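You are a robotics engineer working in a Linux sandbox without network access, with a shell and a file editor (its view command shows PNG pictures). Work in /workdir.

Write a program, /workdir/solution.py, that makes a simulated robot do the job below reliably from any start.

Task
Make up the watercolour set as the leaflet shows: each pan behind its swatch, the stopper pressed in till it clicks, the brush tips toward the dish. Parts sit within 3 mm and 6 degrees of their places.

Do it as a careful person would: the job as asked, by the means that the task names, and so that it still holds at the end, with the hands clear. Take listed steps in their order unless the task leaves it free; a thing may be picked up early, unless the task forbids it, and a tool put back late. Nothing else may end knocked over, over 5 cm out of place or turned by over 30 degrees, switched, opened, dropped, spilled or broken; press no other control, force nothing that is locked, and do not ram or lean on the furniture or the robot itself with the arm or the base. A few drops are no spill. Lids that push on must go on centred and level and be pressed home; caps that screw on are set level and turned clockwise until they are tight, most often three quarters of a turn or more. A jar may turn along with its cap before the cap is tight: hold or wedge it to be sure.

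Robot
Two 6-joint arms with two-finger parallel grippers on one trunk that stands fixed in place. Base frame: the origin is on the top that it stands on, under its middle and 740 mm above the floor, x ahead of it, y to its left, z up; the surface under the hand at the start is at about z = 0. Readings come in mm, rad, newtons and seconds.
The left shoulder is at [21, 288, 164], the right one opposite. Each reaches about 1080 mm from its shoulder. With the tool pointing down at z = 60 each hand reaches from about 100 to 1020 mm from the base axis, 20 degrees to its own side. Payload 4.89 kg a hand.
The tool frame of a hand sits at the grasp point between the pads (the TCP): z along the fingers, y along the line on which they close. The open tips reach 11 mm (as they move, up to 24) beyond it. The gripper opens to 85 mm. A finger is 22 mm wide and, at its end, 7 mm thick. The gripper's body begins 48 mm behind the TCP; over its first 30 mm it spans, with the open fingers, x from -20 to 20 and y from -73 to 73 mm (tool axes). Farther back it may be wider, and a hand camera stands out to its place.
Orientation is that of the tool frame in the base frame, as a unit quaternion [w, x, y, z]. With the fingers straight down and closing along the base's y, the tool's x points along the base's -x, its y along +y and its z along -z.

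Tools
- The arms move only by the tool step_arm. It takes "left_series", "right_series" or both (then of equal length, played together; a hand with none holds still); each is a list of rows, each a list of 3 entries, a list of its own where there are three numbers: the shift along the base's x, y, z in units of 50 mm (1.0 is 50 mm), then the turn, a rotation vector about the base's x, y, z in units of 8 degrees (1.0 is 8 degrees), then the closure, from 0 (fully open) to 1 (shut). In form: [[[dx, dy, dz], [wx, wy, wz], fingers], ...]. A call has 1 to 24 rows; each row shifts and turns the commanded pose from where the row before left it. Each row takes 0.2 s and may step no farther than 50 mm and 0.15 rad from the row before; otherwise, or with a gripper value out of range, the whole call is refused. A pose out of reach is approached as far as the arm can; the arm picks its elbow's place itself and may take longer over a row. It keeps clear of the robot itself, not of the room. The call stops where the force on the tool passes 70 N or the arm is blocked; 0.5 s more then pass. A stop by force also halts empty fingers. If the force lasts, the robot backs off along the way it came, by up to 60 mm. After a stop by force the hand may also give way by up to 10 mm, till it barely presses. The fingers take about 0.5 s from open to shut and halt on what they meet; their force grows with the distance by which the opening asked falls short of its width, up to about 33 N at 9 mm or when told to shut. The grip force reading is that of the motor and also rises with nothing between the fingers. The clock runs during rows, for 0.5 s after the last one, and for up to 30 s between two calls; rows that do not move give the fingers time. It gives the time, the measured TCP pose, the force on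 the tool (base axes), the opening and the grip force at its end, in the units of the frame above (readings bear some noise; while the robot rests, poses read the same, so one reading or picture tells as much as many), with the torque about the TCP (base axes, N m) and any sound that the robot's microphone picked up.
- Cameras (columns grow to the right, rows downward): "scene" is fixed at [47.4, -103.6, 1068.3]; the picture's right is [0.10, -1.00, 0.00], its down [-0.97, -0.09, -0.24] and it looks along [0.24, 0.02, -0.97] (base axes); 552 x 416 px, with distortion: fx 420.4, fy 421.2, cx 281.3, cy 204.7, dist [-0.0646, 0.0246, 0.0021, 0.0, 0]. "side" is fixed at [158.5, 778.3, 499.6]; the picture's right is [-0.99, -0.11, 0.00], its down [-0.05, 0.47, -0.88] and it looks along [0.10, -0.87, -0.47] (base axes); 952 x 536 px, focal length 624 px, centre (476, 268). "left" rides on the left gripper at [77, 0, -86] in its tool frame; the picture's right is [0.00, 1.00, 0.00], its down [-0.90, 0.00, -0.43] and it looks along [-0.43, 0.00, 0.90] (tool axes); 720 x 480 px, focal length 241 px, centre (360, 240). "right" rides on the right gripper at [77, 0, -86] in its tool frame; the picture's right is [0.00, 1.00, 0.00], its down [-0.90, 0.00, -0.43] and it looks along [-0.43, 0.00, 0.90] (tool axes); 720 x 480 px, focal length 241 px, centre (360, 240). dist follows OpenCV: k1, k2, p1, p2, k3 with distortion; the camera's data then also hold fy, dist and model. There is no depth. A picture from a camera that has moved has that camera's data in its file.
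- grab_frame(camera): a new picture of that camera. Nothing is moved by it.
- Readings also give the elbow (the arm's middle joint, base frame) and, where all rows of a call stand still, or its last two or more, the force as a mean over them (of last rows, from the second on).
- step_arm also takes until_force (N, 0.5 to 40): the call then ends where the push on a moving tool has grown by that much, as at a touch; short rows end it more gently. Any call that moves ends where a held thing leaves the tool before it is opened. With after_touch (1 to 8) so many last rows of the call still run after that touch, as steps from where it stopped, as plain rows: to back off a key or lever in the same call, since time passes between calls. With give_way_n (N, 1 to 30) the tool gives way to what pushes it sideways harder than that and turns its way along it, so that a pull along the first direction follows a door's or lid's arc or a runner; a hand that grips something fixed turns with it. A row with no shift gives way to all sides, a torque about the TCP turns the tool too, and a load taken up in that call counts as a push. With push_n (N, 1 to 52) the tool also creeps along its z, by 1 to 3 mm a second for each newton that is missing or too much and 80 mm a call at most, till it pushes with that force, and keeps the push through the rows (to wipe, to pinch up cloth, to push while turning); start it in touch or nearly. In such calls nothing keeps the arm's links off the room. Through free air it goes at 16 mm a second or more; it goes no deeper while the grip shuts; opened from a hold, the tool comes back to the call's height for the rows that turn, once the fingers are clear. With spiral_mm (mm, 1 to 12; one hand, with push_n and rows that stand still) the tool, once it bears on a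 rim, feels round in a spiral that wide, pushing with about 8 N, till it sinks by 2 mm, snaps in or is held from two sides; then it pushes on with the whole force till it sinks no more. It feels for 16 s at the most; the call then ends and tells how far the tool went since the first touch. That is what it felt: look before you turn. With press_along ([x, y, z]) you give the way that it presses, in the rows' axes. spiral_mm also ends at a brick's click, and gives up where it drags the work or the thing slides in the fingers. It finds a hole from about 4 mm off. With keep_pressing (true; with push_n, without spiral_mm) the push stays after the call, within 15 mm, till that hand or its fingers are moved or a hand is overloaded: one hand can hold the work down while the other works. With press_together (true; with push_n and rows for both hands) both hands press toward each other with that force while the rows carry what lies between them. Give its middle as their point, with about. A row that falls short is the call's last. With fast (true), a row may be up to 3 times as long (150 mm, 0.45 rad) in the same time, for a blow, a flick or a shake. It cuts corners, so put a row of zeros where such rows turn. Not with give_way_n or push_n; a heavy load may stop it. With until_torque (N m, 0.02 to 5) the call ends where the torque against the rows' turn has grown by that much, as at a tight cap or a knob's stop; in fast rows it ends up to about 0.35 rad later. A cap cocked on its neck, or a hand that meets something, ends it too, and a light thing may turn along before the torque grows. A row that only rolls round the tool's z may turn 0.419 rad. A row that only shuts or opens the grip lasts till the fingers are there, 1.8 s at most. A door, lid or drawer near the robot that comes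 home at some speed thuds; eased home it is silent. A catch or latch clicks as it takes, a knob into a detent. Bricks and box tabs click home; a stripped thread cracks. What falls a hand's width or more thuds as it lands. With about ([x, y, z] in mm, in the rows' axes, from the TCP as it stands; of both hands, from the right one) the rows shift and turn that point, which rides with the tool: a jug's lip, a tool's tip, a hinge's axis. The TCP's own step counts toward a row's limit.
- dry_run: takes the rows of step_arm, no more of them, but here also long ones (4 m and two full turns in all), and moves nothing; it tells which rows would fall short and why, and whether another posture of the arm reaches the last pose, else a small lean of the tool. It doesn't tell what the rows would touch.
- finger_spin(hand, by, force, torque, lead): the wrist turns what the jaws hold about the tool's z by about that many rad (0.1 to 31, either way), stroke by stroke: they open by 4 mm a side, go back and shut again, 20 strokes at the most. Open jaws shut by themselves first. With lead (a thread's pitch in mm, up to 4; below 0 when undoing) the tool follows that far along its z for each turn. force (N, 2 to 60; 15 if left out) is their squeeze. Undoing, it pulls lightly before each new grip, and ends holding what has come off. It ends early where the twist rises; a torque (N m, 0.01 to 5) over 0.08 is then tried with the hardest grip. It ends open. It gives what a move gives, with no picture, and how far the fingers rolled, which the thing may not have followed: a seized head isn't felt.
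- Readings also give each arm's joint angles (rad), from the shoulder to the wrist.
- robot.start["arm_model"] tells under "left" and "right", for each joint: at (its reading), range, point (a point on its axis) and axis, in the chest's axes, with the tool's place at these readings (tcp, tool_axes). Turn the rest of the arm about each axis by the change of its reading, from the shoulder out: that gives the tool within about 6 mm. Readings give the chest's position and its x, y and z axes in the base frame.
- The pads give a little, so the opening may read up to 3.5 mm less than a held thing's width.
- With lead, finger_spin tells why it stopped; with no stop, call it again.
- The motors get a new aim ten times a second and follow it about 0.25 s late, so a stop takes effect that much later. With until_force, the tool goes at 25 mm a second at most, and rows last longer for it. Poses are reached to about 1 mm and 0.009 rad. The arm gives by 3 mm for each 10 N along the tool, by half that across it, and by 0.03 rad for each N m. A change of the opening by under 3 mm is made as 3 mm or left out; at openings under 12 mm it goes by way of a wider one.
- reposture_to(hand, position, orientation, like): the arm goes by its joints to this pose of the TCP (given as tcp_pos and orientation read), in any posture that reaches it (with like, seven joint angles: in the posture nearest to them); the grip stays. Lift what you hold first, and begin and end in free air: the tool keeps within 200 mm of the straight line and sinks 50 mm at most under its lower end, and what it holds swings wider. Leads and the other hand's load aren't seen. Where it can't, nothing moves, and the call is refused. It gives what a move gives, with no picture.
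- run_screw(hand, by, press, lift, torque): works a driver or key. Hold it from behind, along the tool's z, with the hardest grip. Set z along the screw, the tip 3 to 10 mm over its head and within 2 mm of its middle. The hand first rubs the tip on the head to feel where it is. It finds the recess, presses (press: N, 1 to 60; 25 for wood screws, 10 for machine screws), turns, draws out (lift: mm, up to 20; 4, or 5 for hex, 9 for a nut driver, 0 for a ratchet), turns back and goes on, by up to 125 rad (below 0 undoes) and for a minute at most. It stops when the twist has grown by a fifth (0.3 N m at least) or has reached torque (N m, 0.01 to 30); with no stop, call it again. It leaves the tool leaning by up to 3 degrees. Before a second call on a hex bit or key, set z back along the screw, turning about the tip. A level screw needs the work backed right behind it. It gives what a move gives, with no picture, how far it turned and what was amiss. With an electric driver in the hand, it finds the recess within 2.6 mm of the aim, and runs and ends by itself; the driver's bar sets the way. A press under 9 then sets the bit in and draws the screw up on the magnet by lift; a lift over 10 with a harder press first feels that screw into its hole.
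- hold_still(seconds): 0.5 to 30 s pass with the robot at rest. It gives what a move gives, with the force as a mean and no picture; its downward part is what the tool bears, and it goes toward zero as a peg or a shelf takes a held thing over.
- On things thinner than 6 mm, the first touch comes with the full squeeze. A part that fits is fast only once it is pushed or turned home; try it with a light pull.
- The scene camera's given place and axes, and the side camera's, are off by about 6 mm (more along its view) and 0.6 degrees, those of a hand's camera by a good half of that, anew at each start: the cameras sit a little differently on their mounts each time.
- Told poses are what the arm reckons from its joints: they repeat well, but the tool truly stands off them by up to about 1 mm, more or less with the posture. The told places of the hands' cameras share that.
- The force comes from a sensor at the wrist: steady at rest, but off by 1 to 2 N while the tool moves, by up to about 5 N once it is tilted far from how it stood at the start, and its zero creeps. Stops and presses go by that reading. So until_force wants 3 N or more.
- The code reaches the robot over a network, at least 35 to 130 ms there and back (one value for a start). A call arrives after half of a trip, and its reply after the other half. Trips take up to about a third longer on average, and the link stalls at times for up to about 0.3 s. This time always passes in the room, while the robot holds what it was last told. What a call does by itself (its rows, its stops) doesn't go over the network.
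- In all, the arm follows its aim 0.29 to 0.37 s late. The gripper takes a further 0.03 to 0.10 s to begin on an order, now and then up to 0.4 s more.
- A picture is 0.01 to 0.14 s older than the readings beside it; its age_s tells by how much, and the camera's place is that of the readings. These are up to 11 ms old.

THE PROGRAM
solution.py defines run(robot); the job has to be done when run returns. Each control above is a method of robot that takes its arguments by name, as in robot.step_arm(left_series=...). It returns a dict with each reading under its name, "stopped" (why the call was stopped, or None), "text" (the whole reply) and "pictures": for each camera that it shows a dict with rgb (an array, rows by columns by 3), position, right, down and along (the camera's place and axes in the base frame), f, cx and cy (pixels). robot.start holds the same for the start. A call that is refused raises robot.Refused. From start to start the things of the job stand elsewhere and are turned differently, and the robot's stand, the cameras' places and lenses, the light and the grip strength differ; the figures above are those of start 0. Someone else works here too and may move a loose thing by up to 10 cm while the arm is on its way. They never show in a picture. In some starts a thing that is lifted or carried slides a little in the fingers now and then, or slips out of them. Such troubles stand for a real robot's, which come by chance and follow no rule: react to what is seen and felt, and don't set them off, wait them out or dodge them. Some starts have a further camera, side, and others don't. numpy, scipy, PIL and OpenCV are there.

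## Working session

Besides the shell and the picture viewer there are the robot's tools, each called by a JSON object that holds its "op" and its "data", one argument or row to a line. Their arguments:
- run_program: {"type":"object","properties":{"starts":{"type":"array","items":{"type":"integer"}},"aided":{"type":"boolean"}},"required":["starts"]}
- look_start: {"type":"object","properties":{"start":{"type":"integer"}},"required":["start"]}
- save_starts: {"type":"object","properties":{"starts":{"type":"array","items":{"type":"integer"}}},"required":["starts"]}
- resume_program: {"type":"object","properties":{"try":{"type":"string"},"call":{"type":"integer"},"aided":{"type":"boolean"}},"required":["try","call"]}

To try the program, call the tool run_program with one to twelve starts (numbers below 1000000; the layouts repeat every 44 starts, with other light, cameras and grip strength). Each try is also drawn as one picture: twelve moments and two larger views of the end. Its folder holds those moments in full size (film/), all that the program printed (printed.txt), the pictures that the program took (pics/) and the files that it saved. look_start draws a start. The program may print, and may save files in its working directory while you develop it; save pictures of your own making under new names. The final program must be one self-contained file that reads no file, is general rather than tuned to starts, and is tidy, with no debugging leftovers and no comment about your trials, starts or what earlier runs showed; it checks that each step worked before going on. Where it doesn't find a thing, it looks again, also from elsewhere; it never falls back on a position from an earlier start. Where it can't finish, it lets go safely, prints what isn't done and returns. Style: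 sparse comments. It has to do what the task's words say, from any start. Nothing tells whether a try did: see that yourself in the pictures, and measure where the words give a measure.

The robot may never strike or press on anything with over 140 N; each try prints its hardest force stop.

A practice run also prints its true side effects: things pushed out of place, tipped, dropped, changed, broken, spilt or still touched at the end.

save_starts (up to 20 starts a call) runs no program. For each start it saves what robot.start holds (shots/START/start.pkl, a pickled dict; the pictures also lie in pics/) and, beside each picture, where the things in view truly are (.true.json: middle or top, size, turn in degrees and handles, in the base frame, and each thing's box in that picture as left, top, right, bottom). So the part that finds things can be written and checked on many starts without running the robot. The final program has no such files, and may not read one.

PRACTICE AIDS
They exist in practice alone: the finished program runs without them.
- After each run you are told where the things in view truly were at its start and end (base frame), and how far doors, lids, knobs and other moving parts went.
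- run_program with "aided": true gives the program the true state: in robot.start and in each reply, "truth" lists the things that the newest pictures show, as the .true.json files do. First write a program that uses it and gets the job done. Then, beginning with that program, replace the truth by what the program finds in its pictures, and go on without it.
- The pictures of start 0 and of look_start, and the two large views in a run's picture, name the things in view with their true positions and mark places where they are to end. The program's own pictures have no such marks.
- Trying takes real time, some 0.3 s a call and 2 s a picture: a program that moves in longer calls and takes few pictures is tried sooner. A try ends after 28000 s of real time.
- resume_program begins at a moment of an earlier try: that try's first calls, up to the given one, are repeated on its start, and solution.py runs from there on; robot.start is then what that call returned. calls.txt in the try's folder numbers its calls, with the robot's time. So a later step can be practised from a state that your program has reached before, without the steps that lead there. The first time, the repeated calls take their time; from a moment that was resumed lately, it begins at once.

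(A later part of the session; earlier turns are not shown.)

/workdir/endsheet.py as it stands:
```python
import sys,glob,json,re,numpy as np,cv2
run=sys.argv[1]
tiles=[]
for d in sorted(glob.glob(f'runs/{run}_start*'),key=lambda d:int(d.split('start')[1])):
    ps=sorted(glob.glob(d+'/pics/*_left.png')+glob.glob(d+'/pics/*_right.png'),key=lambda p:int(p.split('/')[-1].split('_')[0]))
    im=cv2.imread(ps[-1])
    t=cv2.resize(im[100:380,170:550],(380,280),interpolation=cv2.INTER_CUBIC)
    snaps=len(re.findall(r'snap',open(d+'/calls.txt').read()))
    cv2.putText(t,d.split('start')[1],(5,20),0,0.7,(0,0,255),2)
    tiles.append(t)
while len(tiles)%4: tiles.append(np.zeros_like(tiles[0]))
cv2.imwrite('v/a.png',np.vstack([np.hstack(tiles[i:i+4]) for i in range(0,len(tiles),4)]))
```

View /workdir/v/a.png

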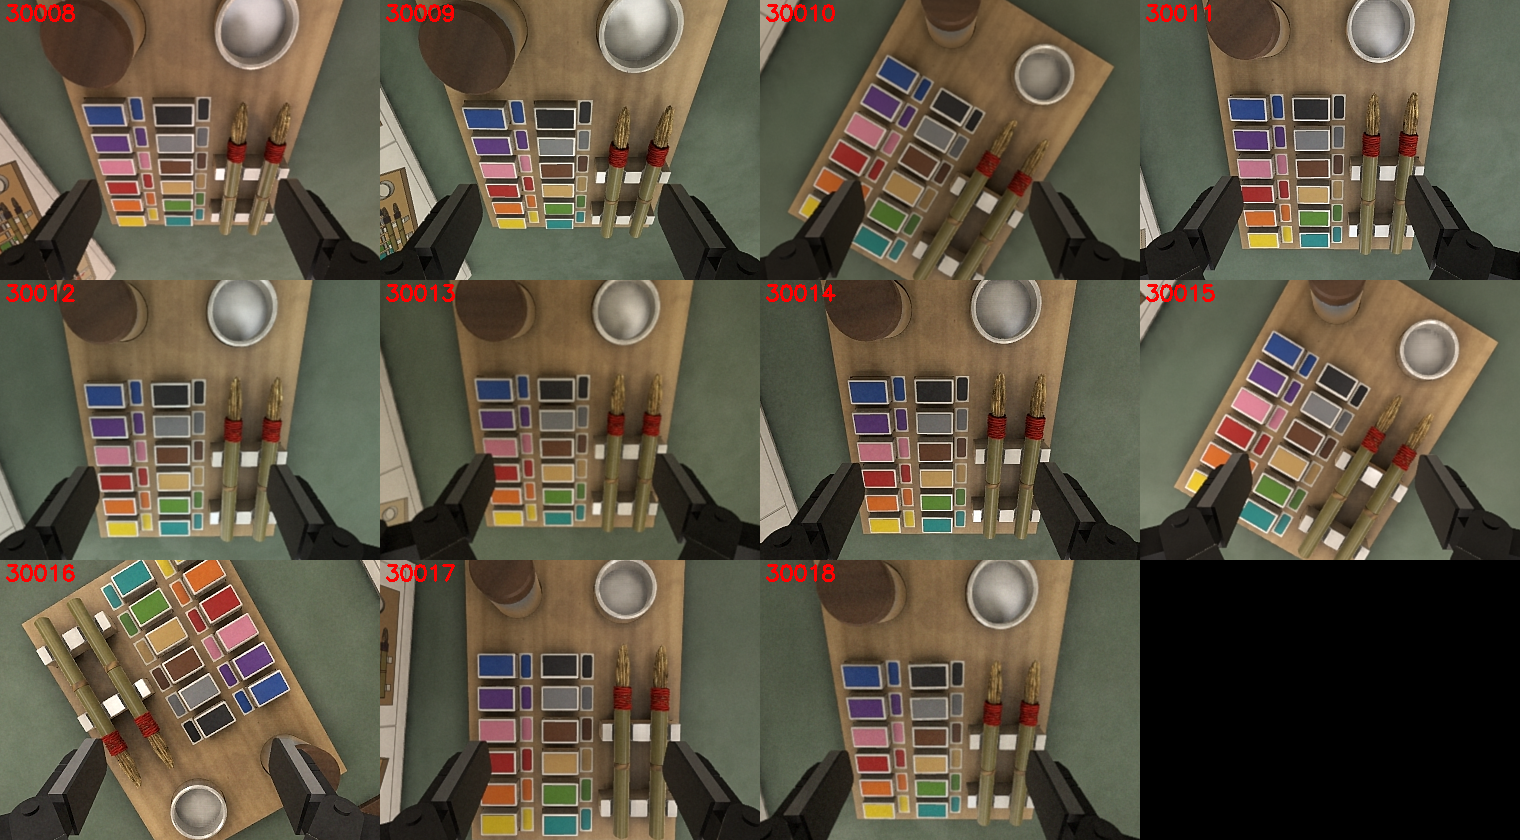

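{"op": "run_program", "data": {
  "starts": [30019,30020,30021,30022,30023,30024,30025,30026,30027,30028,30029]
}}

```text
start 30019: the program ran to its end; ended at 639 s after 514 calls; force stops 0; side effects: none; picture: runs/041_start30019/film.png
truly, at the start (base frame, mm): yellow paint pan middle [186.0, 168.0, 8.0], turned -89.0 degrees; orange paint pan middle [128.0, 182.0, 8.0], turned -94.0 degrees; red paint pan middle [404.0, 290.0, 8.0], turned -99.0 degrees; pink paint pan middle [289.0, 330.0, 8.0], turned 172.0 degrees; purple paint pan middle [339.0, 161.0, 8.0], turned -71.0 degrees; blue paint pan middle [239.0, 328.0, 8.0], turned -88.0 degrees; teal paint pan middle [229.0, 246.0, 8.0], turned -88.0 degrees; green paint pan middle [378.0, 212.0, 8.0], turned 31.0 degrees; beige paint pan middle [136.0, 237.0, 8.0], turned -84.0 degrees; brown paint pan middle [356.0, 340.0, 8.0], turned -95.0 degrees; grey paint pan middle [161.0, 91.0, 8.0], turned -107.0 degrees; black paint pan middle [246.0, 177.0, 8.0], turned -67.0 degrees; mixing dish middle [151.0, -285.0, 9.0], turned -101.0 degrees; water pot middle [87.0, 31.0, 21.0], turned 87.0 degrees; brush rest middle [178.0, -398.0, 12.0], turned -8.0 degrees; small cane brush middle [393.0, -252.0, 24.0], turned -90.0 degrees
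truly, at the end (base frame, mm): yellow paint pan middle [368.0, 108.0, 20.0], turned 89.0 degrees; orange paint pan middle [368.0, 81.0, 20.0], turned 90.0 degrees; red paint pan middle [368.0, 53.0, 20.0], turned -90.0 degrees; pink paint pan middle [368.0, 27.0, 20.0], turned 91.0 degrees; purple paint pan middle [368.0, -1.0, 20.0], turned -90.0 degrees; blue paint pan middle [368.0, -27.0, 20.0], turned 90.0 degrees; teal paint pan middle [316.0, 108.0, 20.0], turned -90.0 degrees; green paint pan middle [316.0, 81.0, 20.0], turned 90.0 degrees; beige paint pan middle [316.0, 53.0, 20.0], turned -90.0 degrees; brown paint pan middle [316.0, 26.0, 20.0], turned -90.0 degrees; grey paint pan middle [316.0, -1.0, 20.0], turned -90.0 degrees; black paint pan middle [317.0, -28.0, 20.0], turned -90.0 degrees; mixing dish middle [265.0, -89.0, 21.0], turned -101.0 degrees; water pot middle [353.0, -88.0, 33.0], turned -1.0 degrees; brush rest middle [251.0, 88.0, 24.0], turned -90.0 degrees; small cane brush middle [266.0, 34.0, 36.0], turned -89.0 degrees
The set is made up.

start 30020: the program ran to its end; ended at 612 s after 507 calls; force stops 0; side effects: none; picture: runs/041_start30020/film.png
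truly, at the start (base frame, mm): yellow paint pan middle [229.0, 186.0, 8.0], turned -87.0 degrees; orange paint pan middle [262.0, 230.0, 8.0], turned -45.0 degrees; red paint pan middle [538.0, 208.0, 8.0], turned -101.0 degrees; pink paint pan middle [379.0, 344.0, 8.0], turned -74.0 degrees; purple paint pan middle [467.0, 184.0, 8.0], turned -114.0 degrees; blue paint pan middle [232.0, 325.0, 8.0], turned -111.0 degrees; teal paint pan middle [377.0, 270.0, 8.0], turned -91.0 degrees; green paint pan middle [426.0, 281.0, 8.0], turned 97.0 degrees; beige paint pan middle [399.0, 186.0, 8.0], turned -98.0 degrees; brown paint pan middle [505.0, 344.0, 8.0], turned -170.0 degrees; grey paint pan middle [162.0, 83.0, 8.0], turned -80.0 degrees; black paint pan middle [317.0, 193.0, 8.0], turned -131.0 degrees; mixing dish middle [145.0, -209.0, 9.0], turned -97.0 degrees; water pot middle [190.0, -386.0, 21.0], turned 157.0 degrees; brush rest middle [302.0, -205.0, 12.0], turned -5.0 degrees; small cane brush middle [443.0, -252.0, 24.0], turned -90.0 degrees
truly, at the end (base frame, mm): yellow paint pan middle [419.0, 108.0, 20.0], turned 90.0 degrees; orange paint pan middle [419.0, 81.0, 20.0], turned 90.0 degrees; red paint pan middle [419.0, 54.0, 20.0], turned -90.0 degrees; pink paint pan middle [419.0, 27.0, 20.0], turned -91.0 degrees; purple paint pan middle [419.0, 0.0, 20.0], turned 90.0 degrees; blue paint pan middle [419.0, -27.0, 20.0], turned 90.0 degrees; teal paint pan middle [367.0, 108.0, 20.0], turned -90.0 degrees; green paint pan middle [367.0, 81.0, 20.0], turned -90.0 degrees; beige paint pan middle [367.0, 54.0, 20.0], turned 90.0 degrees; brown paint pan middle [367.0, 27.0, 20.0], turned 90.0 degrees; grey paint pan middle [367.0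, 0.0, 20.0], turned -90.0 degrees; black paint pan middle [367.0, -27.0, 20.0], turned 89.0 degrees; mixing dish middle [315.0, -88.0, 21.0], turned -127.0 degrees; water pot middle [404.0, -88.0, 33.0], turned -145.0 degrees; brush rest middle [302.0, 26.0, 24.0], turned 90.0 degrees; small cane brush middle [317.0, 34.0, 36.0], turned -90.0 degrees
The set is made up.

start 30021: the program ran to its end; ended at 678 s after 524 calls; force stops 0; side effects: none; picture: runs/041_start30021/film.png
truly, at the start (base frame, mm): yellow paint pan middle [359.0, 187.0, 8.0], turned -85.0 degrees; orange paint pan middle [230.0, 128.0, 8.0], turned -109.0 degrees; red paint pan middle [512.0, 227.0, 8.0], turned -120.0 degrees; pink paint pan middle [222.0, 329.0, 8.0], turned -63.0 degrees; purple paint pan middle [473.0, 168.0, 8.0], turned -99.0 degrees; blue paint pan middle [329.0, 331.0, 8.0], turned -104.0 degrees; teal paint pan middle [418.0, 284.0, 8.0], turned -70.0 degrees; green paint pan middle [351.0, 276.0, 8.0], turned -86.0 degrees; beige paint pan middle [180.0, 258.0, 8.0], turned -84.0 degrees; brown paint pan middle [443.0, 365.0, 8.0], turned -114.0 degrees; grey paint pan middle [287.0, 174.0, 8.0], turned -74.0 degrees; black paint pan middle [481.0, 94.0, 8.0], turned -102.0 degrees; mixing dish middle [226.0, -292.0, 9.0], turned -62.0 degrees; water pot middle [194.0, 64.0, 21.0], turned -37.0 degrees; brush rest middle [196.0, -63.0, 12.0], turned 93.0 degrees; small cane brush middle [443.0, -252.0, 24.0], turned -90.0 degrees
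truly, at the end (base frame, mm): yellow paint pan middle [418.0, 109.0, 20.0], turned 90.0 degrees; orange paint pan middle [419.0, 81.0, 20.0], turned 91.0 degrees; red paint pan middle [419.0, 54.0, 20.0], turned -90.0 degrees; pink paint pan middle [419.0, 27.0, 20.0], turned -90.0 degrees; purple paint pan middle [419.0, 1.0, 20.0], turned 90.0 degrees; blue paint pan middle [419.0, -27.0, 20.0], turned 91.0 degrees; teal paint pan middle [367.0, 108.0, 20.0], turned 90.0 degrees; green paint pan middle [367.0, 81.0, 20.0], turned 90.0 degrees; beige paint pan middle [367.0, 54.0, 20.0], turned -90.0 degrees; brown paint pan middle [367.0, 27.0, 20.0], turned -90.0 degrees; grey paint pan middle [367.0, 0.0, 20.0], turned -90.0 degrees; black paint pan middle [367.0, -27.0, 20.0], turned -90.0 degrees; mixing dish middle [315.0, -88.0, 21.0], turned -33.0 degrees; water pot middle [403.0, -87.0, 33.0], turned -40.0 degrees; brush rest middle [302.0, 88.0, 24.0], turned -90.0 degrees; small cane brush middle [318.0, 35.0, 36.0], turned -90.0 degrees
right rest: stopped in row 4 (right hand): the held thing left the tool; the commanded pose is now the measured one
The set is made up.

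start 30022: the program ran to its end; ended at 675 s after 559 calls; force stops 0; side effects: none; picture: runs/041_start30022/film.png
truly, at the start (base frame, mm): yellow paint pan middle [257.0, 165.0, 8.0], turned 12.0 degrees; orange paint pan middle [132.0, 240.0, 8.0], turned -79.0 degrees; red paint pan middle [319.0, 273.0, 8.0], turned -89.0 degrees; pink paint pan middle [228.0, 378.0, 8.0], turned -94.0 degrees; purple paint pan middle [353.0, 185.0, 8.0], turned 35.0 degrees; blue paint pan middle [136.0, 322.0, 8.0], turned -122.0 degrees; teal paint pan middle [198.0, 241.0, 8.0], turned -86.0 degrees; green paint pan middle [268.0, 274.0, 8.0], turned -79.0 degrees; beige paint pan middle [202.0, 319.0, 8.0], turned -73.0 degrees; brown paint pan middle [297.0, 372.0, 8.0], turned -113.0 degrees; grey paint pan middle [128.0, 44.0, 8.0], turned -134.0 degrees; black paint pan middle [171.0, 192.0, 8.0], turned -124.0 degrees; mixing dish middle [179.0, -338.0, 9.0], turned -90.0 degrees; water pot middle [110.0, 167.0, 21.0], turned -142.0 degrees; brush rest middle [16.0, -136.0, 12.0], turned 135.0 degrees; small cane brush middle [343.0, -252.0, 24.0], turned -90.0 degrees
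truly, at the end (base frame, mm): yellow paint pan middle [319.0, 108.0, 20.0], turned 90.0 degrees; orange paint pan middle [319.0, 81.0, 20.0], turned -90.0 degrees; red paint pan middle [319.0, 54.0, 20.0], turned 90.0 degrees; pink paint pan middle [319.0, 27.0, 20.0], turned -90.0 degrees; purple paint pan middle [319.0, 0.0, 20.0], turned -90.0 degrees; blue paint pan middle [319.0, -27.0, 20.0], turned 90.0 degrees; teal paint pan middle [267.0, 108.0, 20.0], turned 90.0 degrees; green paint pan middle [267.0, 81.0, 20.0], turned 90.0 degrees; beige paint pan middle [267.0, 54.0, 20.0], turned -90.0 degrees; brown paint pan middle [267.0, 27.0, 20.0], turned 89.0 degrees; grey paint pan middle [267.0, 0.0, 20.0], turned -90.0 degrees; black paint pan middle [267.0, -27.0, 20.0], turned -90.0 degrees; mixing dish middle [215.0, -88.0, 21.0], turned -58.0 degrees; water pot middle [303.0, -87.0, 33.0], turned -173.0 degrees; brush rest middle [202.0, 26.0, 24.0], turned 90.0 degrees; small cane brush middle [217.0, 35.0, 36.0], turned -90.0 degrees
yellow pan: the yellow pan is not where it was
The set is made up.

start 30023: the program ran to its end; ended at 890 s after 686 calls; force stops 0; side effects: none; picture: runs/041_start30023/film.png
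truly, at the start (base frame, mm): yellow paint pan middle [167.0, 92.0, 8.0], turned -59.0 degrees; orange paint pan middle [178.0, 167.0, 8.0], turned -89.0 degrees; red paint pan middle [371.0, 333.0, 8.0], turned -97.0 degrees; pink paint pan middle [348.0, 432.0, 8.0], turned -103.0 degrees; purple paint pan middle [306.0, 225.0, 8.0], turned -108.0 degrees; blue paint pan middle [207.0, 394.0, 8.0], turned -86.0 degrees; teal paint pan middle [310.0, 345.0, 8.0], turned -7.0 degrees; green paint pan middle [362.0, 241.0, 8.0], turned -146.0 degrees; beige paint pan middle [204.0, 289.0, 8.0], turned -128.0 degrees; brown paint pan middle [414.0, 379.0, 8.0], turned 103.0 degrees; grey paint pan middle [110.0, 135.0, 8.0], turned 82.0 degrees; black paint pan middle [264.0, 286.0, 8.0], turned -89.0 degrees; mixing dish middle [111.0, -159.0, 9.0], turned -119.0 degrees; water pot middle [559.0, -169.0, 21.0], turned -126.0 degrees; brush rest middle [242.0, -174.0, 12.0], turned -144.0 degrees; small cane brush middle [393.0, -202.0, 24.0], turned -90.0 degrees
truly, at the end (base frame, mm): yellow paint pan middle [369.0, 158.0, 20.0], turned 90.0 degrees; orange paint pan middle [369.0, 131.0, 20.0], turned 91.0 degrees; red paint pan middle [369.0, 103.0, 20.0], turned -90.0 degrees; pink paint pan middle [369.0, 77.0, 20.0], turned 89.0 degrees; purple paint pan middle [369.0, 50.0, 20.0], turned 90.0 degrees; blue paint pan middle [369.0, 23.0, 20.0], turned 91.0 degrees; teal paint pan middle [317.0, 158.0, 20.0], turned 90.0 degrees; green paint pan middle [317.0, 131.0, 20.0], turned -90.0 degrees; beige paint pan middle [317.0, 104.0, 20.0], turned 89.0 degrees; brown paint pan middle [317.0, 77.0, 20.0], turned 90.0 degrees; grey paint pan middle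 [317.0, 49.0, 20.0], turned 90.0 degrees; black paint pan middle [317.0, 23.0, 20.0], turned -89.0 degrees; mixing dish middle [265.0, -38.0, 21.0], turned -139.0 degrees; water pot middle [353.0, -38.0, 33.0], turned 113.0 degrees; brush rest middle [252.0, 138.0, 24.0], turned 90.0 degrees; small cane brush middle [268.0, 84.0, 36.0], turned -90.0 degrees
pink pan: stopped in row 16 (left hand): the held thing left the tool; the commanded pose is now the measured one
dish: stopped in row 8 (left hand): the held thing left the tool; the commanded pose is now the measured one
The set is made up.

start 30024: the program ran to its end; ended at 638 s after 518 calls; force stops 0; side effects: none; picture: runs/041_start30024/film.png
truly, at the start (base frame, mm): yellow paint pan middle [483.0, 4.0, 8.0], turned -110.0 degrees; orange paint pan middle [237.0, 141.0, 8.0], turned -86.0 degrees; red paint pan middle [500.0, 96.0, 8.0], turned -111.0 degrees; pink paint pan middle [366.0, 264.0, 8.0], turned -68.0 degrees; purple paint pan middle [352.0, 86.0, 8.0], turned 25.0 degrees; blue paint pan middle [213.0, 193.0, 8.0], turned -128.0 degrees; teal paint pan middle [338.0, 196.0, 8.0], turned -73.0 degrees; green paint pan middle [440.0, 87.0, 8.0], turned -95.0 degrees; beige paint pan middle [278.0, 201.0, 8.0], turned -88.0 degrees; brown paint pan middle [456.0, 226.0, 8.0], turned -119.0 degrees; grey paint pan middle [148.0, -13.0, 8.0], turned -174.0 degrees; black paint pan middle [295.0, 138.0, 8.0], turned -99.0 degrees; mixing dish middle [239.0, -373.0, 9.0], turned -1.0 degrees; water pot middle [198.0, -94.0, 21.0], turned -4.0 degrees; brush rest middle [324.0, -308.0, 12.0], turned -67.0 degrees; small cane brush middle [444.0, -352.0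, 24.0], turned -90.0 degrees
truly, at the end (base frame, mm): yellow paint pan middle [419.0, 8.0, 20.0], turned -90.0 degrees; orange paint pan middle [419.0, -19.0, 20.0], turned -90.0 degrees; red paint pan middle [419.0, -46.0, 20.0], turned -90.0 degrees; pink paint pan middle [419.0, -73.0, 20.0], turned -90.0 degrees; purple paint pan middle [419.0, -100.0, 20.0], turned -90.0 degrees; blue paint pan middle [419.0, -127.0, 20.0], turned 90.0 degrees; teal paint pan middle [367.0, 8.0, 20.0], turned 91.0 degrees; green paint pan middle [367.0, -19.0, 20.0], turned 90.0 degrees; beige paint pan middle [367.0, -46.0, 20.0], turned 90.0 degrees; brown paint pan middle [367.0, -73.0, 20.0], turned -90.0 degrees; grey paint pan middle [367.0, -100.0, 20.0], turned -89.0 degrees; black paint pan middle [367.0, -127.0, 20.0], turned -90.0 degrees; mixing dish middle [315.0, -187.0, 22.0], turned -30.0 degrees; water pot middle [404.0, -187.0, 33.0], turned -5.0 degrees; brush rest middle [302.0, -12.0, 24.0], turned 90.0 degrees; small cane brush middle [318.0, -65.0, 36.0], turned -90.0 degrees
green pan: the fingers missed the green pan
The set is made up.

start 30025: the program ran to its end; ended at 683 s after 510 calls; force stops 0; side effects: none; picture: runs/041_start30025/film.png
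truly, at the start (base frame, mm): yellow paint pan middle [373.0, 70.0, 8.0], turned -79.0 degrees; orange paint pan middle [178.0, 108.0, 8.0], turned -52.0 degrees; red paint pan middle [418.0, 178.0, 8.0], turned -117.0 degrees; pink paint pan middle [313.0, 282.0, 8.0], turned -178.0 degrees; purple paint pan middle [477.0, 23.0, 8.0], turned -164.0 degrees; blue paint pan middle [226.0, 187.0, 8.0], turned -103.0 degrees; teal paint pan middle [426.0, 63.0, 8.0], turned -62.0 degrees; green paint pan middle [484.0, 136.0, 8.0], turned 108.0 degrees; beige paint pan middle [341.0, 204.0, 8.0], turned -103.0 degrees; brown paint pan middle [431.0, 247.0, 8.0], turned -89.0 degrees; grey paint pan middle [221.0, -34.0, 8.0], turned 3.0 degrees; black paint pan middle [243.0, 99.0, 8.0], turned -95.0 degrees; mixing dish middle [148.0, -302.0, 9.0], turned -30.0 degrees; water pot middle [46.0, -182.0, 21.0], turned -91.0 degrees; brush rest middle [213.0, -99.0, 12.0], turned 141.0 degrees; small cane brush middle [443.0, -352.0, 24.0], turned -90.0 degrees
truly, at the end (base frame, mm): yellow paint pan middle [419.0, 8.0, 20.0], turned -90.0 degrees; orange paint pan middle [419.0, -20.0, 20.0], turned 90.0 degrees; red paint pan middle [419.0, -46.0, 20.0], turned -90.0 degrees; pink paint pan middle [419.0, -73.0, 20.0], turned 91.0 degrees; purple paint pan middle [419.0, -100.0, 20.0], turned 90.0 degrees; blue paint pan middle [419.0, -127.0, 20.0], turned -90.0 degrees; teal paint pan middle [367.0, 8.0, 20.0], turned 90.0 degrees; green paint pan middle [367.0, -19.0, 20.0], turned -90.0 degrees; beige paint pan middle [367.0, -46.0, 20.0], turned 90.0 degrees; brown paint pan middle [367.0, -74.0, 20.0], turned -90.0 degrees; grey paint pan middle [367.0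, -100.0, 20.0], turned -90.0 degrees; black paint pan middle [367.0, -128.0, 20.0], turned -90.0 degrees; mixing dish middle [316.0, -188.0, 22.0], turned -30.0 degrees; water pot middle [403.0, -188.0, 33.0], turned 116.0 degrees; brush rest middle [302.0, -74.0, 24.0], turned -90.0 degrees; small cane brush middle [317.0, -65.0, 36.0], turned -89.0 degrees
The set is made up.

start 30026: the program ran to its end; ended at 652 s after 499 calls; force stops 0; side effects: none; picture: runs/041_start30026/film.png
truly, at the start (base frame, mm): yellow paint pan middle [348.0, 233.0, 8.0], turned -113.0 degrees; orange paint pan middle [154.0, 200.0, 8.0], turned -163.0 degrees; red paint pan middle [515.0, 300.0, 8.0], turned -88.0 degrees; pink paint pan middle [360.0, 425.0, 8.0], turned -75.0 degrees; purple paint pan middle [424.0, 230.0, 8.0], turned -67.0 degrees; blue paint pan middle [171.0, 307.0, 8.0], turned -64.0 degrees; teal paint pan middle [355.0, 360.0, 8.0], turned 142.0 degrees; green paint pan middle [485.0, 221.0, 8.0], turned -81.0 degrees; beige paint pan middle [264.0, 315.0, 8.0], turned -70.0 degrees; brown paint pan middle [419.0, 412.0, 8.0], turned -78.0 degrees; grey paint pan middle [211.0, 228.0, 8.0], turned -95.0 degrees; black paint pan middle [255.0, 268.0, 8.0], turned -96.0 degrees; mixing dish middle [262.0, -266.0, 9.0], turned -103.0 degrees; water pot middle [196.0, -11.0, 21.0], turned 148.0 degrees; brush rest middle [262.0, -118.0, 12.0], turned -77.0 degrees; small cane brush middle [443.0, -202.0, 24.0], turned -90.0 degrees
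truly, at the end (base frame, mm): yellow paint pan middle [420.0, 158.0, 20.0], turned -90.0 degrees; orange paint pan middle [419.0, 130.0, 20.0], turned -90.0 degrees; red paint pan middle [419.0, 103.0, 20.0], turned -90.0 degrees; pink paint pan middle [419.0, 77.0, 20.0], turned -90.0 degrees; purple paint pan middle [419.0, 49.0, 20.0], turned -90.0 degrees; blue paint pan middle [419.0, 23.0, 20.0], turned 90.0 degrees; teal paint pan middle [368.0, 158.0, 20.0], turned -90.0 degrees; green paint pan middle [367.0, 131.0, 20.0], turned 90.0 degrees; beige paint pan middle [367.0, 104.0, 20.0], turned -90.0 degrees; brown paint pan middle [367.0, 77.0, 20.0], turned -90.0 degrees; grey paint pan middle [368.0, 50.0, 20.0], turned -90.0 degrees; black paint pan middle [367.0, 22.0, 20.0], turned -90.0 degrees; mixing dish middle [316.0, -38.0, 22.0], turned -162.0 degrees; water pot middle [403.0, -38.0, 33.0], turned 149.0 degrees; brush rest middle [302.0, 76.0, 24.0], turned 90.0 degrees; small cane brush middle [317.0, 84.0, 36.0], turned -91.0 degrees
The set is made up.

start 30027: the program ran to its end; ended at 867 s after 656 calls; force stops 0; side effects: none; picture: runs/041_start30027/film.png
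truly, at the start (base frame, mm): yellow paint pan middle [319.0, 161.0, 8.0], turned -98.0 degrees; orange paint pan middle [157.0, 235.0, 8.0], turned -86.0 degrees; red paint pan middle [353.0, 292.0, 8.0], turned -92.0 degrees; pink paint pan middle [168.0, 311.0, 8.0], turned -95.0 degrees; purple paint pan middle [382.0, 179.0, 8.0], turned -63.0 degrees; blue paint pan middle [294.0, 388.0, 8.0], turned -117.0 degrees; teal paint pan middle [282.0, 314.0, 8.0], turned -95.0 degrees; green paint pan middle [387.0, 240.0, 8.0], turned -92.0 degrees; beige paint pan middle [231.0, 324.0, 8.0], turned -112.0 degrees; brown paint pan middle [358.0, 342.0, 8.0], turned 15.0 degrees; grey paint pan middle [162.0, 172.0, 8.0], turned 151.0 degrees; black paint pan middle [271.0, 243.0, 8.0], turned -117.0 degrees; mixing dish middle [164.0, -314.0, 9.0], turned -108.0 degrees; water pot middle [160.0, 77.0, 21.0], turned 157.0 degrees; small cane brush middle [393.0, -252.0, 24.0], turned -90.0 degrees; brush rest middle [134.0, -34.0, 12.0], turned 67.0 degrees
truly, at the end (base frame, mm): yellow paint pan middle [369.0, 108.0, 20.0], turned -90.0 degrees; orange paint pan middle [369.0, 81.0, 20.0], turned 90.0 degrees; red paint pan middle [369.0, 54.0, 20.0], turned -89.0 degrees; pink paint pan middle [369.0, 27.0, 20.0], turned -90.0 degrees; purple paint pan middle [369.0, 0.0, 20.0], turned -90.0 degrees; blue paint pan middle [369.0, -26.0, 20.0], turned -90.0 degrees; teal paint pan middle [317.0, 108.0, 20.0], turned 90.0 degrees; green paint pan middle [317.0, 81.0, 20.0], turned 90.0 degrees; beige paint pan middle [317.0, 54.0, 20.0], turned -90.0 degrees; brown paint pan middle [317.0, 28.0, 20.0], turned -90.0 degrees; grey paint pan middle [317.0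, 0.0, 20.0], turned 90.0 degrees; black paint pan middle [317.0, -27.0, 20.0], turned 91.0 degrees; mixing dish middle [265.0, -87.0, 22.0], turned -108.0 degrees; water pot middle [353.0, -87.0, 33.0], turned 94.0 degrees; brush rest middle [252.0, 26.0, 24.0], turned -90.0 degrees; small cane brush middle [267.0, 36.0, 36.0], turned -90.0 degrees
pot: stopped in row 6 (left hand): the held thing left the tool; the commanded pose is now the measured one
The set is made up.

start 30028: the program ran to its end; ended at 745 s after 546 calls; force stops 0; side effects: none; picture: runs/041_start30028/film.png
truly, at the start (base frame, mm): yellow paint pan middle [178.0, 46.0, 8.0], turned -58.0 degrees; orange paint pan middle [112.0, 48.0, 8.0], turned -98.0 degrees; red paint pan middle [488.0, 221.0, 8.0], turned -83.0 degrees; pink paint pan middle [399.0, 238.0, 8.0], turned -93.0 degrees; purple paint pan middle [378.0, 113.0, 8.0], turned -70.0 degrees; blue paint pan middle [239.0, 322.0, 8.0], turned -114.0 degrees; teal paint pan middle [183.0, 124.0, 8.0], turned -96.0 degrees; green paint pan middle [300.0, 117.0, 8.0], turned -120.0 degrees; beige paint pan middle [162.0, 241.0, 8.0], turned -108.0 degrees; brown paint pan middle [293.0, 328.0, 8.0], turned -91.0 degrees; grey paint pan middle [236.0, 149.0, 8.0], turned -85.0 degrees; black paint pan middle [323.0, 173.0, 8.0], turned -83.0 degrees; mixing dish middle [243.0, -399.0, 9.0], turned -99.0 degrees; water pot middle [336.0, -481.0, 21.0], turned 22.0 degrees; brush rest middle [196.0, -460.0, 12.0], turned 94.0 degrees; small cane brush middle [393.0, -302.0, 24.0], turned -90.0 degrees
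truly, at the end (base frame, mm): yellow paint pan middle [369.0, 57.0, 20.0], turned 90.0 degrees; orange paint pan middle [369.0, 31.0, 20.0], turned 90.0 degrees; red paint pan middle [369.0, 4.0, 20.0], turned 90.0 degrees; pink paint pan middle [369.0, -23.0, 20.0], turned -90.0 degrees; purple paint pan middle [369.0, -50.0, 20.0], turned -90.0 degrees; blue paint pan middle [369.0, -77.0, 20.0], turned 90.0 degrees; teal paint pan middle [317.0, 58.0, 20.0], turned -90.0 degrees; green paint pan middle [317.0, 31.0, 20.0], turned -89.0 degrees; beige paint pan middle [317.0, 4.0, 20.0], turned -90.0 degrees; brown paint pan middle [317.0, -23.0, 20.0], turned -90.0 degrees; grey paint pan middle [317.0, -50.0, 20.0], turned -91.0 degrees; black paint pan middle [317.0, -78.0, 20.0], turned -90.0 degrees; mixing dish middle [265.0, -138.0, 21.0], turned -131.0 degrees; water pot middle [353.0, -138.0, 33.0], turned 22.0 degrees; brush rest middle [252.0, 37.0, 24.0], turned 90.0 degrees; small cane brush middle [268.0, -16.0, 36.0], turned -90.0 degrees
pink pan: the fingers missed the pink pan
The set is made up.

start 30029: the program ran to its end; ended at 617 s after 513 calls; force stops 0; side effects: none; picture: runs/041_start30029/film.png
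truly, at the start (base frame, mm): yellow paint pan middle [368.0, 164.0, 8.0], turned -89.0 degrees; orange paint pan middle [279.0, 225.0, 8.0], turned -49.0 degrees; red paint pan middle [425.0, 279.0, 8.0], turned -128.0 degrees; pink paint pan middle [391.0, 394.0, 8.0], turned 169.0 degrees; purple paint pan middle [486.0, 193.0, 8.0], turned -77.0 degrees; blue paint pan middle [350.0, 332.0, 8.0], turned 56.0 degrees; teal paint pan middle [363.0, 286.0, 8.0], turned -85.0 degrees; green paint pan middle [488.0, 149.0, 8.0], turned -89.0 degrees; beige paint pan middle [422.0, 212.0, 8.0], turned -136.0 degrees; brown paint pan middle [480.0, 327.0, 8.0], turned -85.0 degrees; grey paint pan middle [215.0, 172.0, 8.0], turned -127.0 degrees; black paint pan middle [345.0, 233.0, 8.0], turned -92.0 degrees; mixing dish middle [294.0, -290.0, 9.0], turned -99.0 degrees; water pot middle [204.0, -395.0, 21.0], turned -49.0 degrees; brush rest middle [178.0, 92.0, 12.0], turned 0.0 degrees; small cane brush middle [443.0, -252.0, 24.0], turned -90.0 degrees
truly, at the end (base frame, mm): yellow paint pan middle [419.0, 108.0, 20.0], turned -90.0 degrees; orange paint pan middle [419.0, 81.0, 20.0], turned 90.0 degrees; red paint pan middle [419.0, 54.0, 20.0], turned -90.0 degrees; pink paint pan middle [419.0, 27.0, 20.0], turned 90.0 degrees; purple paint pan middle [419.0, 0.0, 20.0], turned -90.0 degrees; blue paint pan middle [419.0, -27.0, 20.0], turned -90.0 degrees; teal paint pan middle [367.0, 108.0, 20.0], turned 90.0 degrees; green paint pan middle [367.0, 81.0, 20.0], turned 90.0 degrees; beige paint pan middle [367.0, 54.0, 20.0], turned -90.0 degrees; brown paint pan middle [367.0, 27.0, 20.0], turned -91.0 degrees; grey paint pan middle [367.0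, 0.0, 20.0], turned 90.0 degrees; black paint pan middle [367.0, -27.0, 20.0], turned -90.0 degrees; mixing dish middle [315.0, -87.0, 21.0], turned 134.0 degrees; water pot middle [403.0, -87.0, 33.0], turned 11.0 degrees; brush rest middle [302.0, 26.0, 24.0], turned 89.0 degrees; small cane brush middle [318.0, 35.0, 36.0], turned -91.0 degrees
The set is made up.
```

```bash
cd /workdir && python endsheet.py 041
```

```text
(no output)
```

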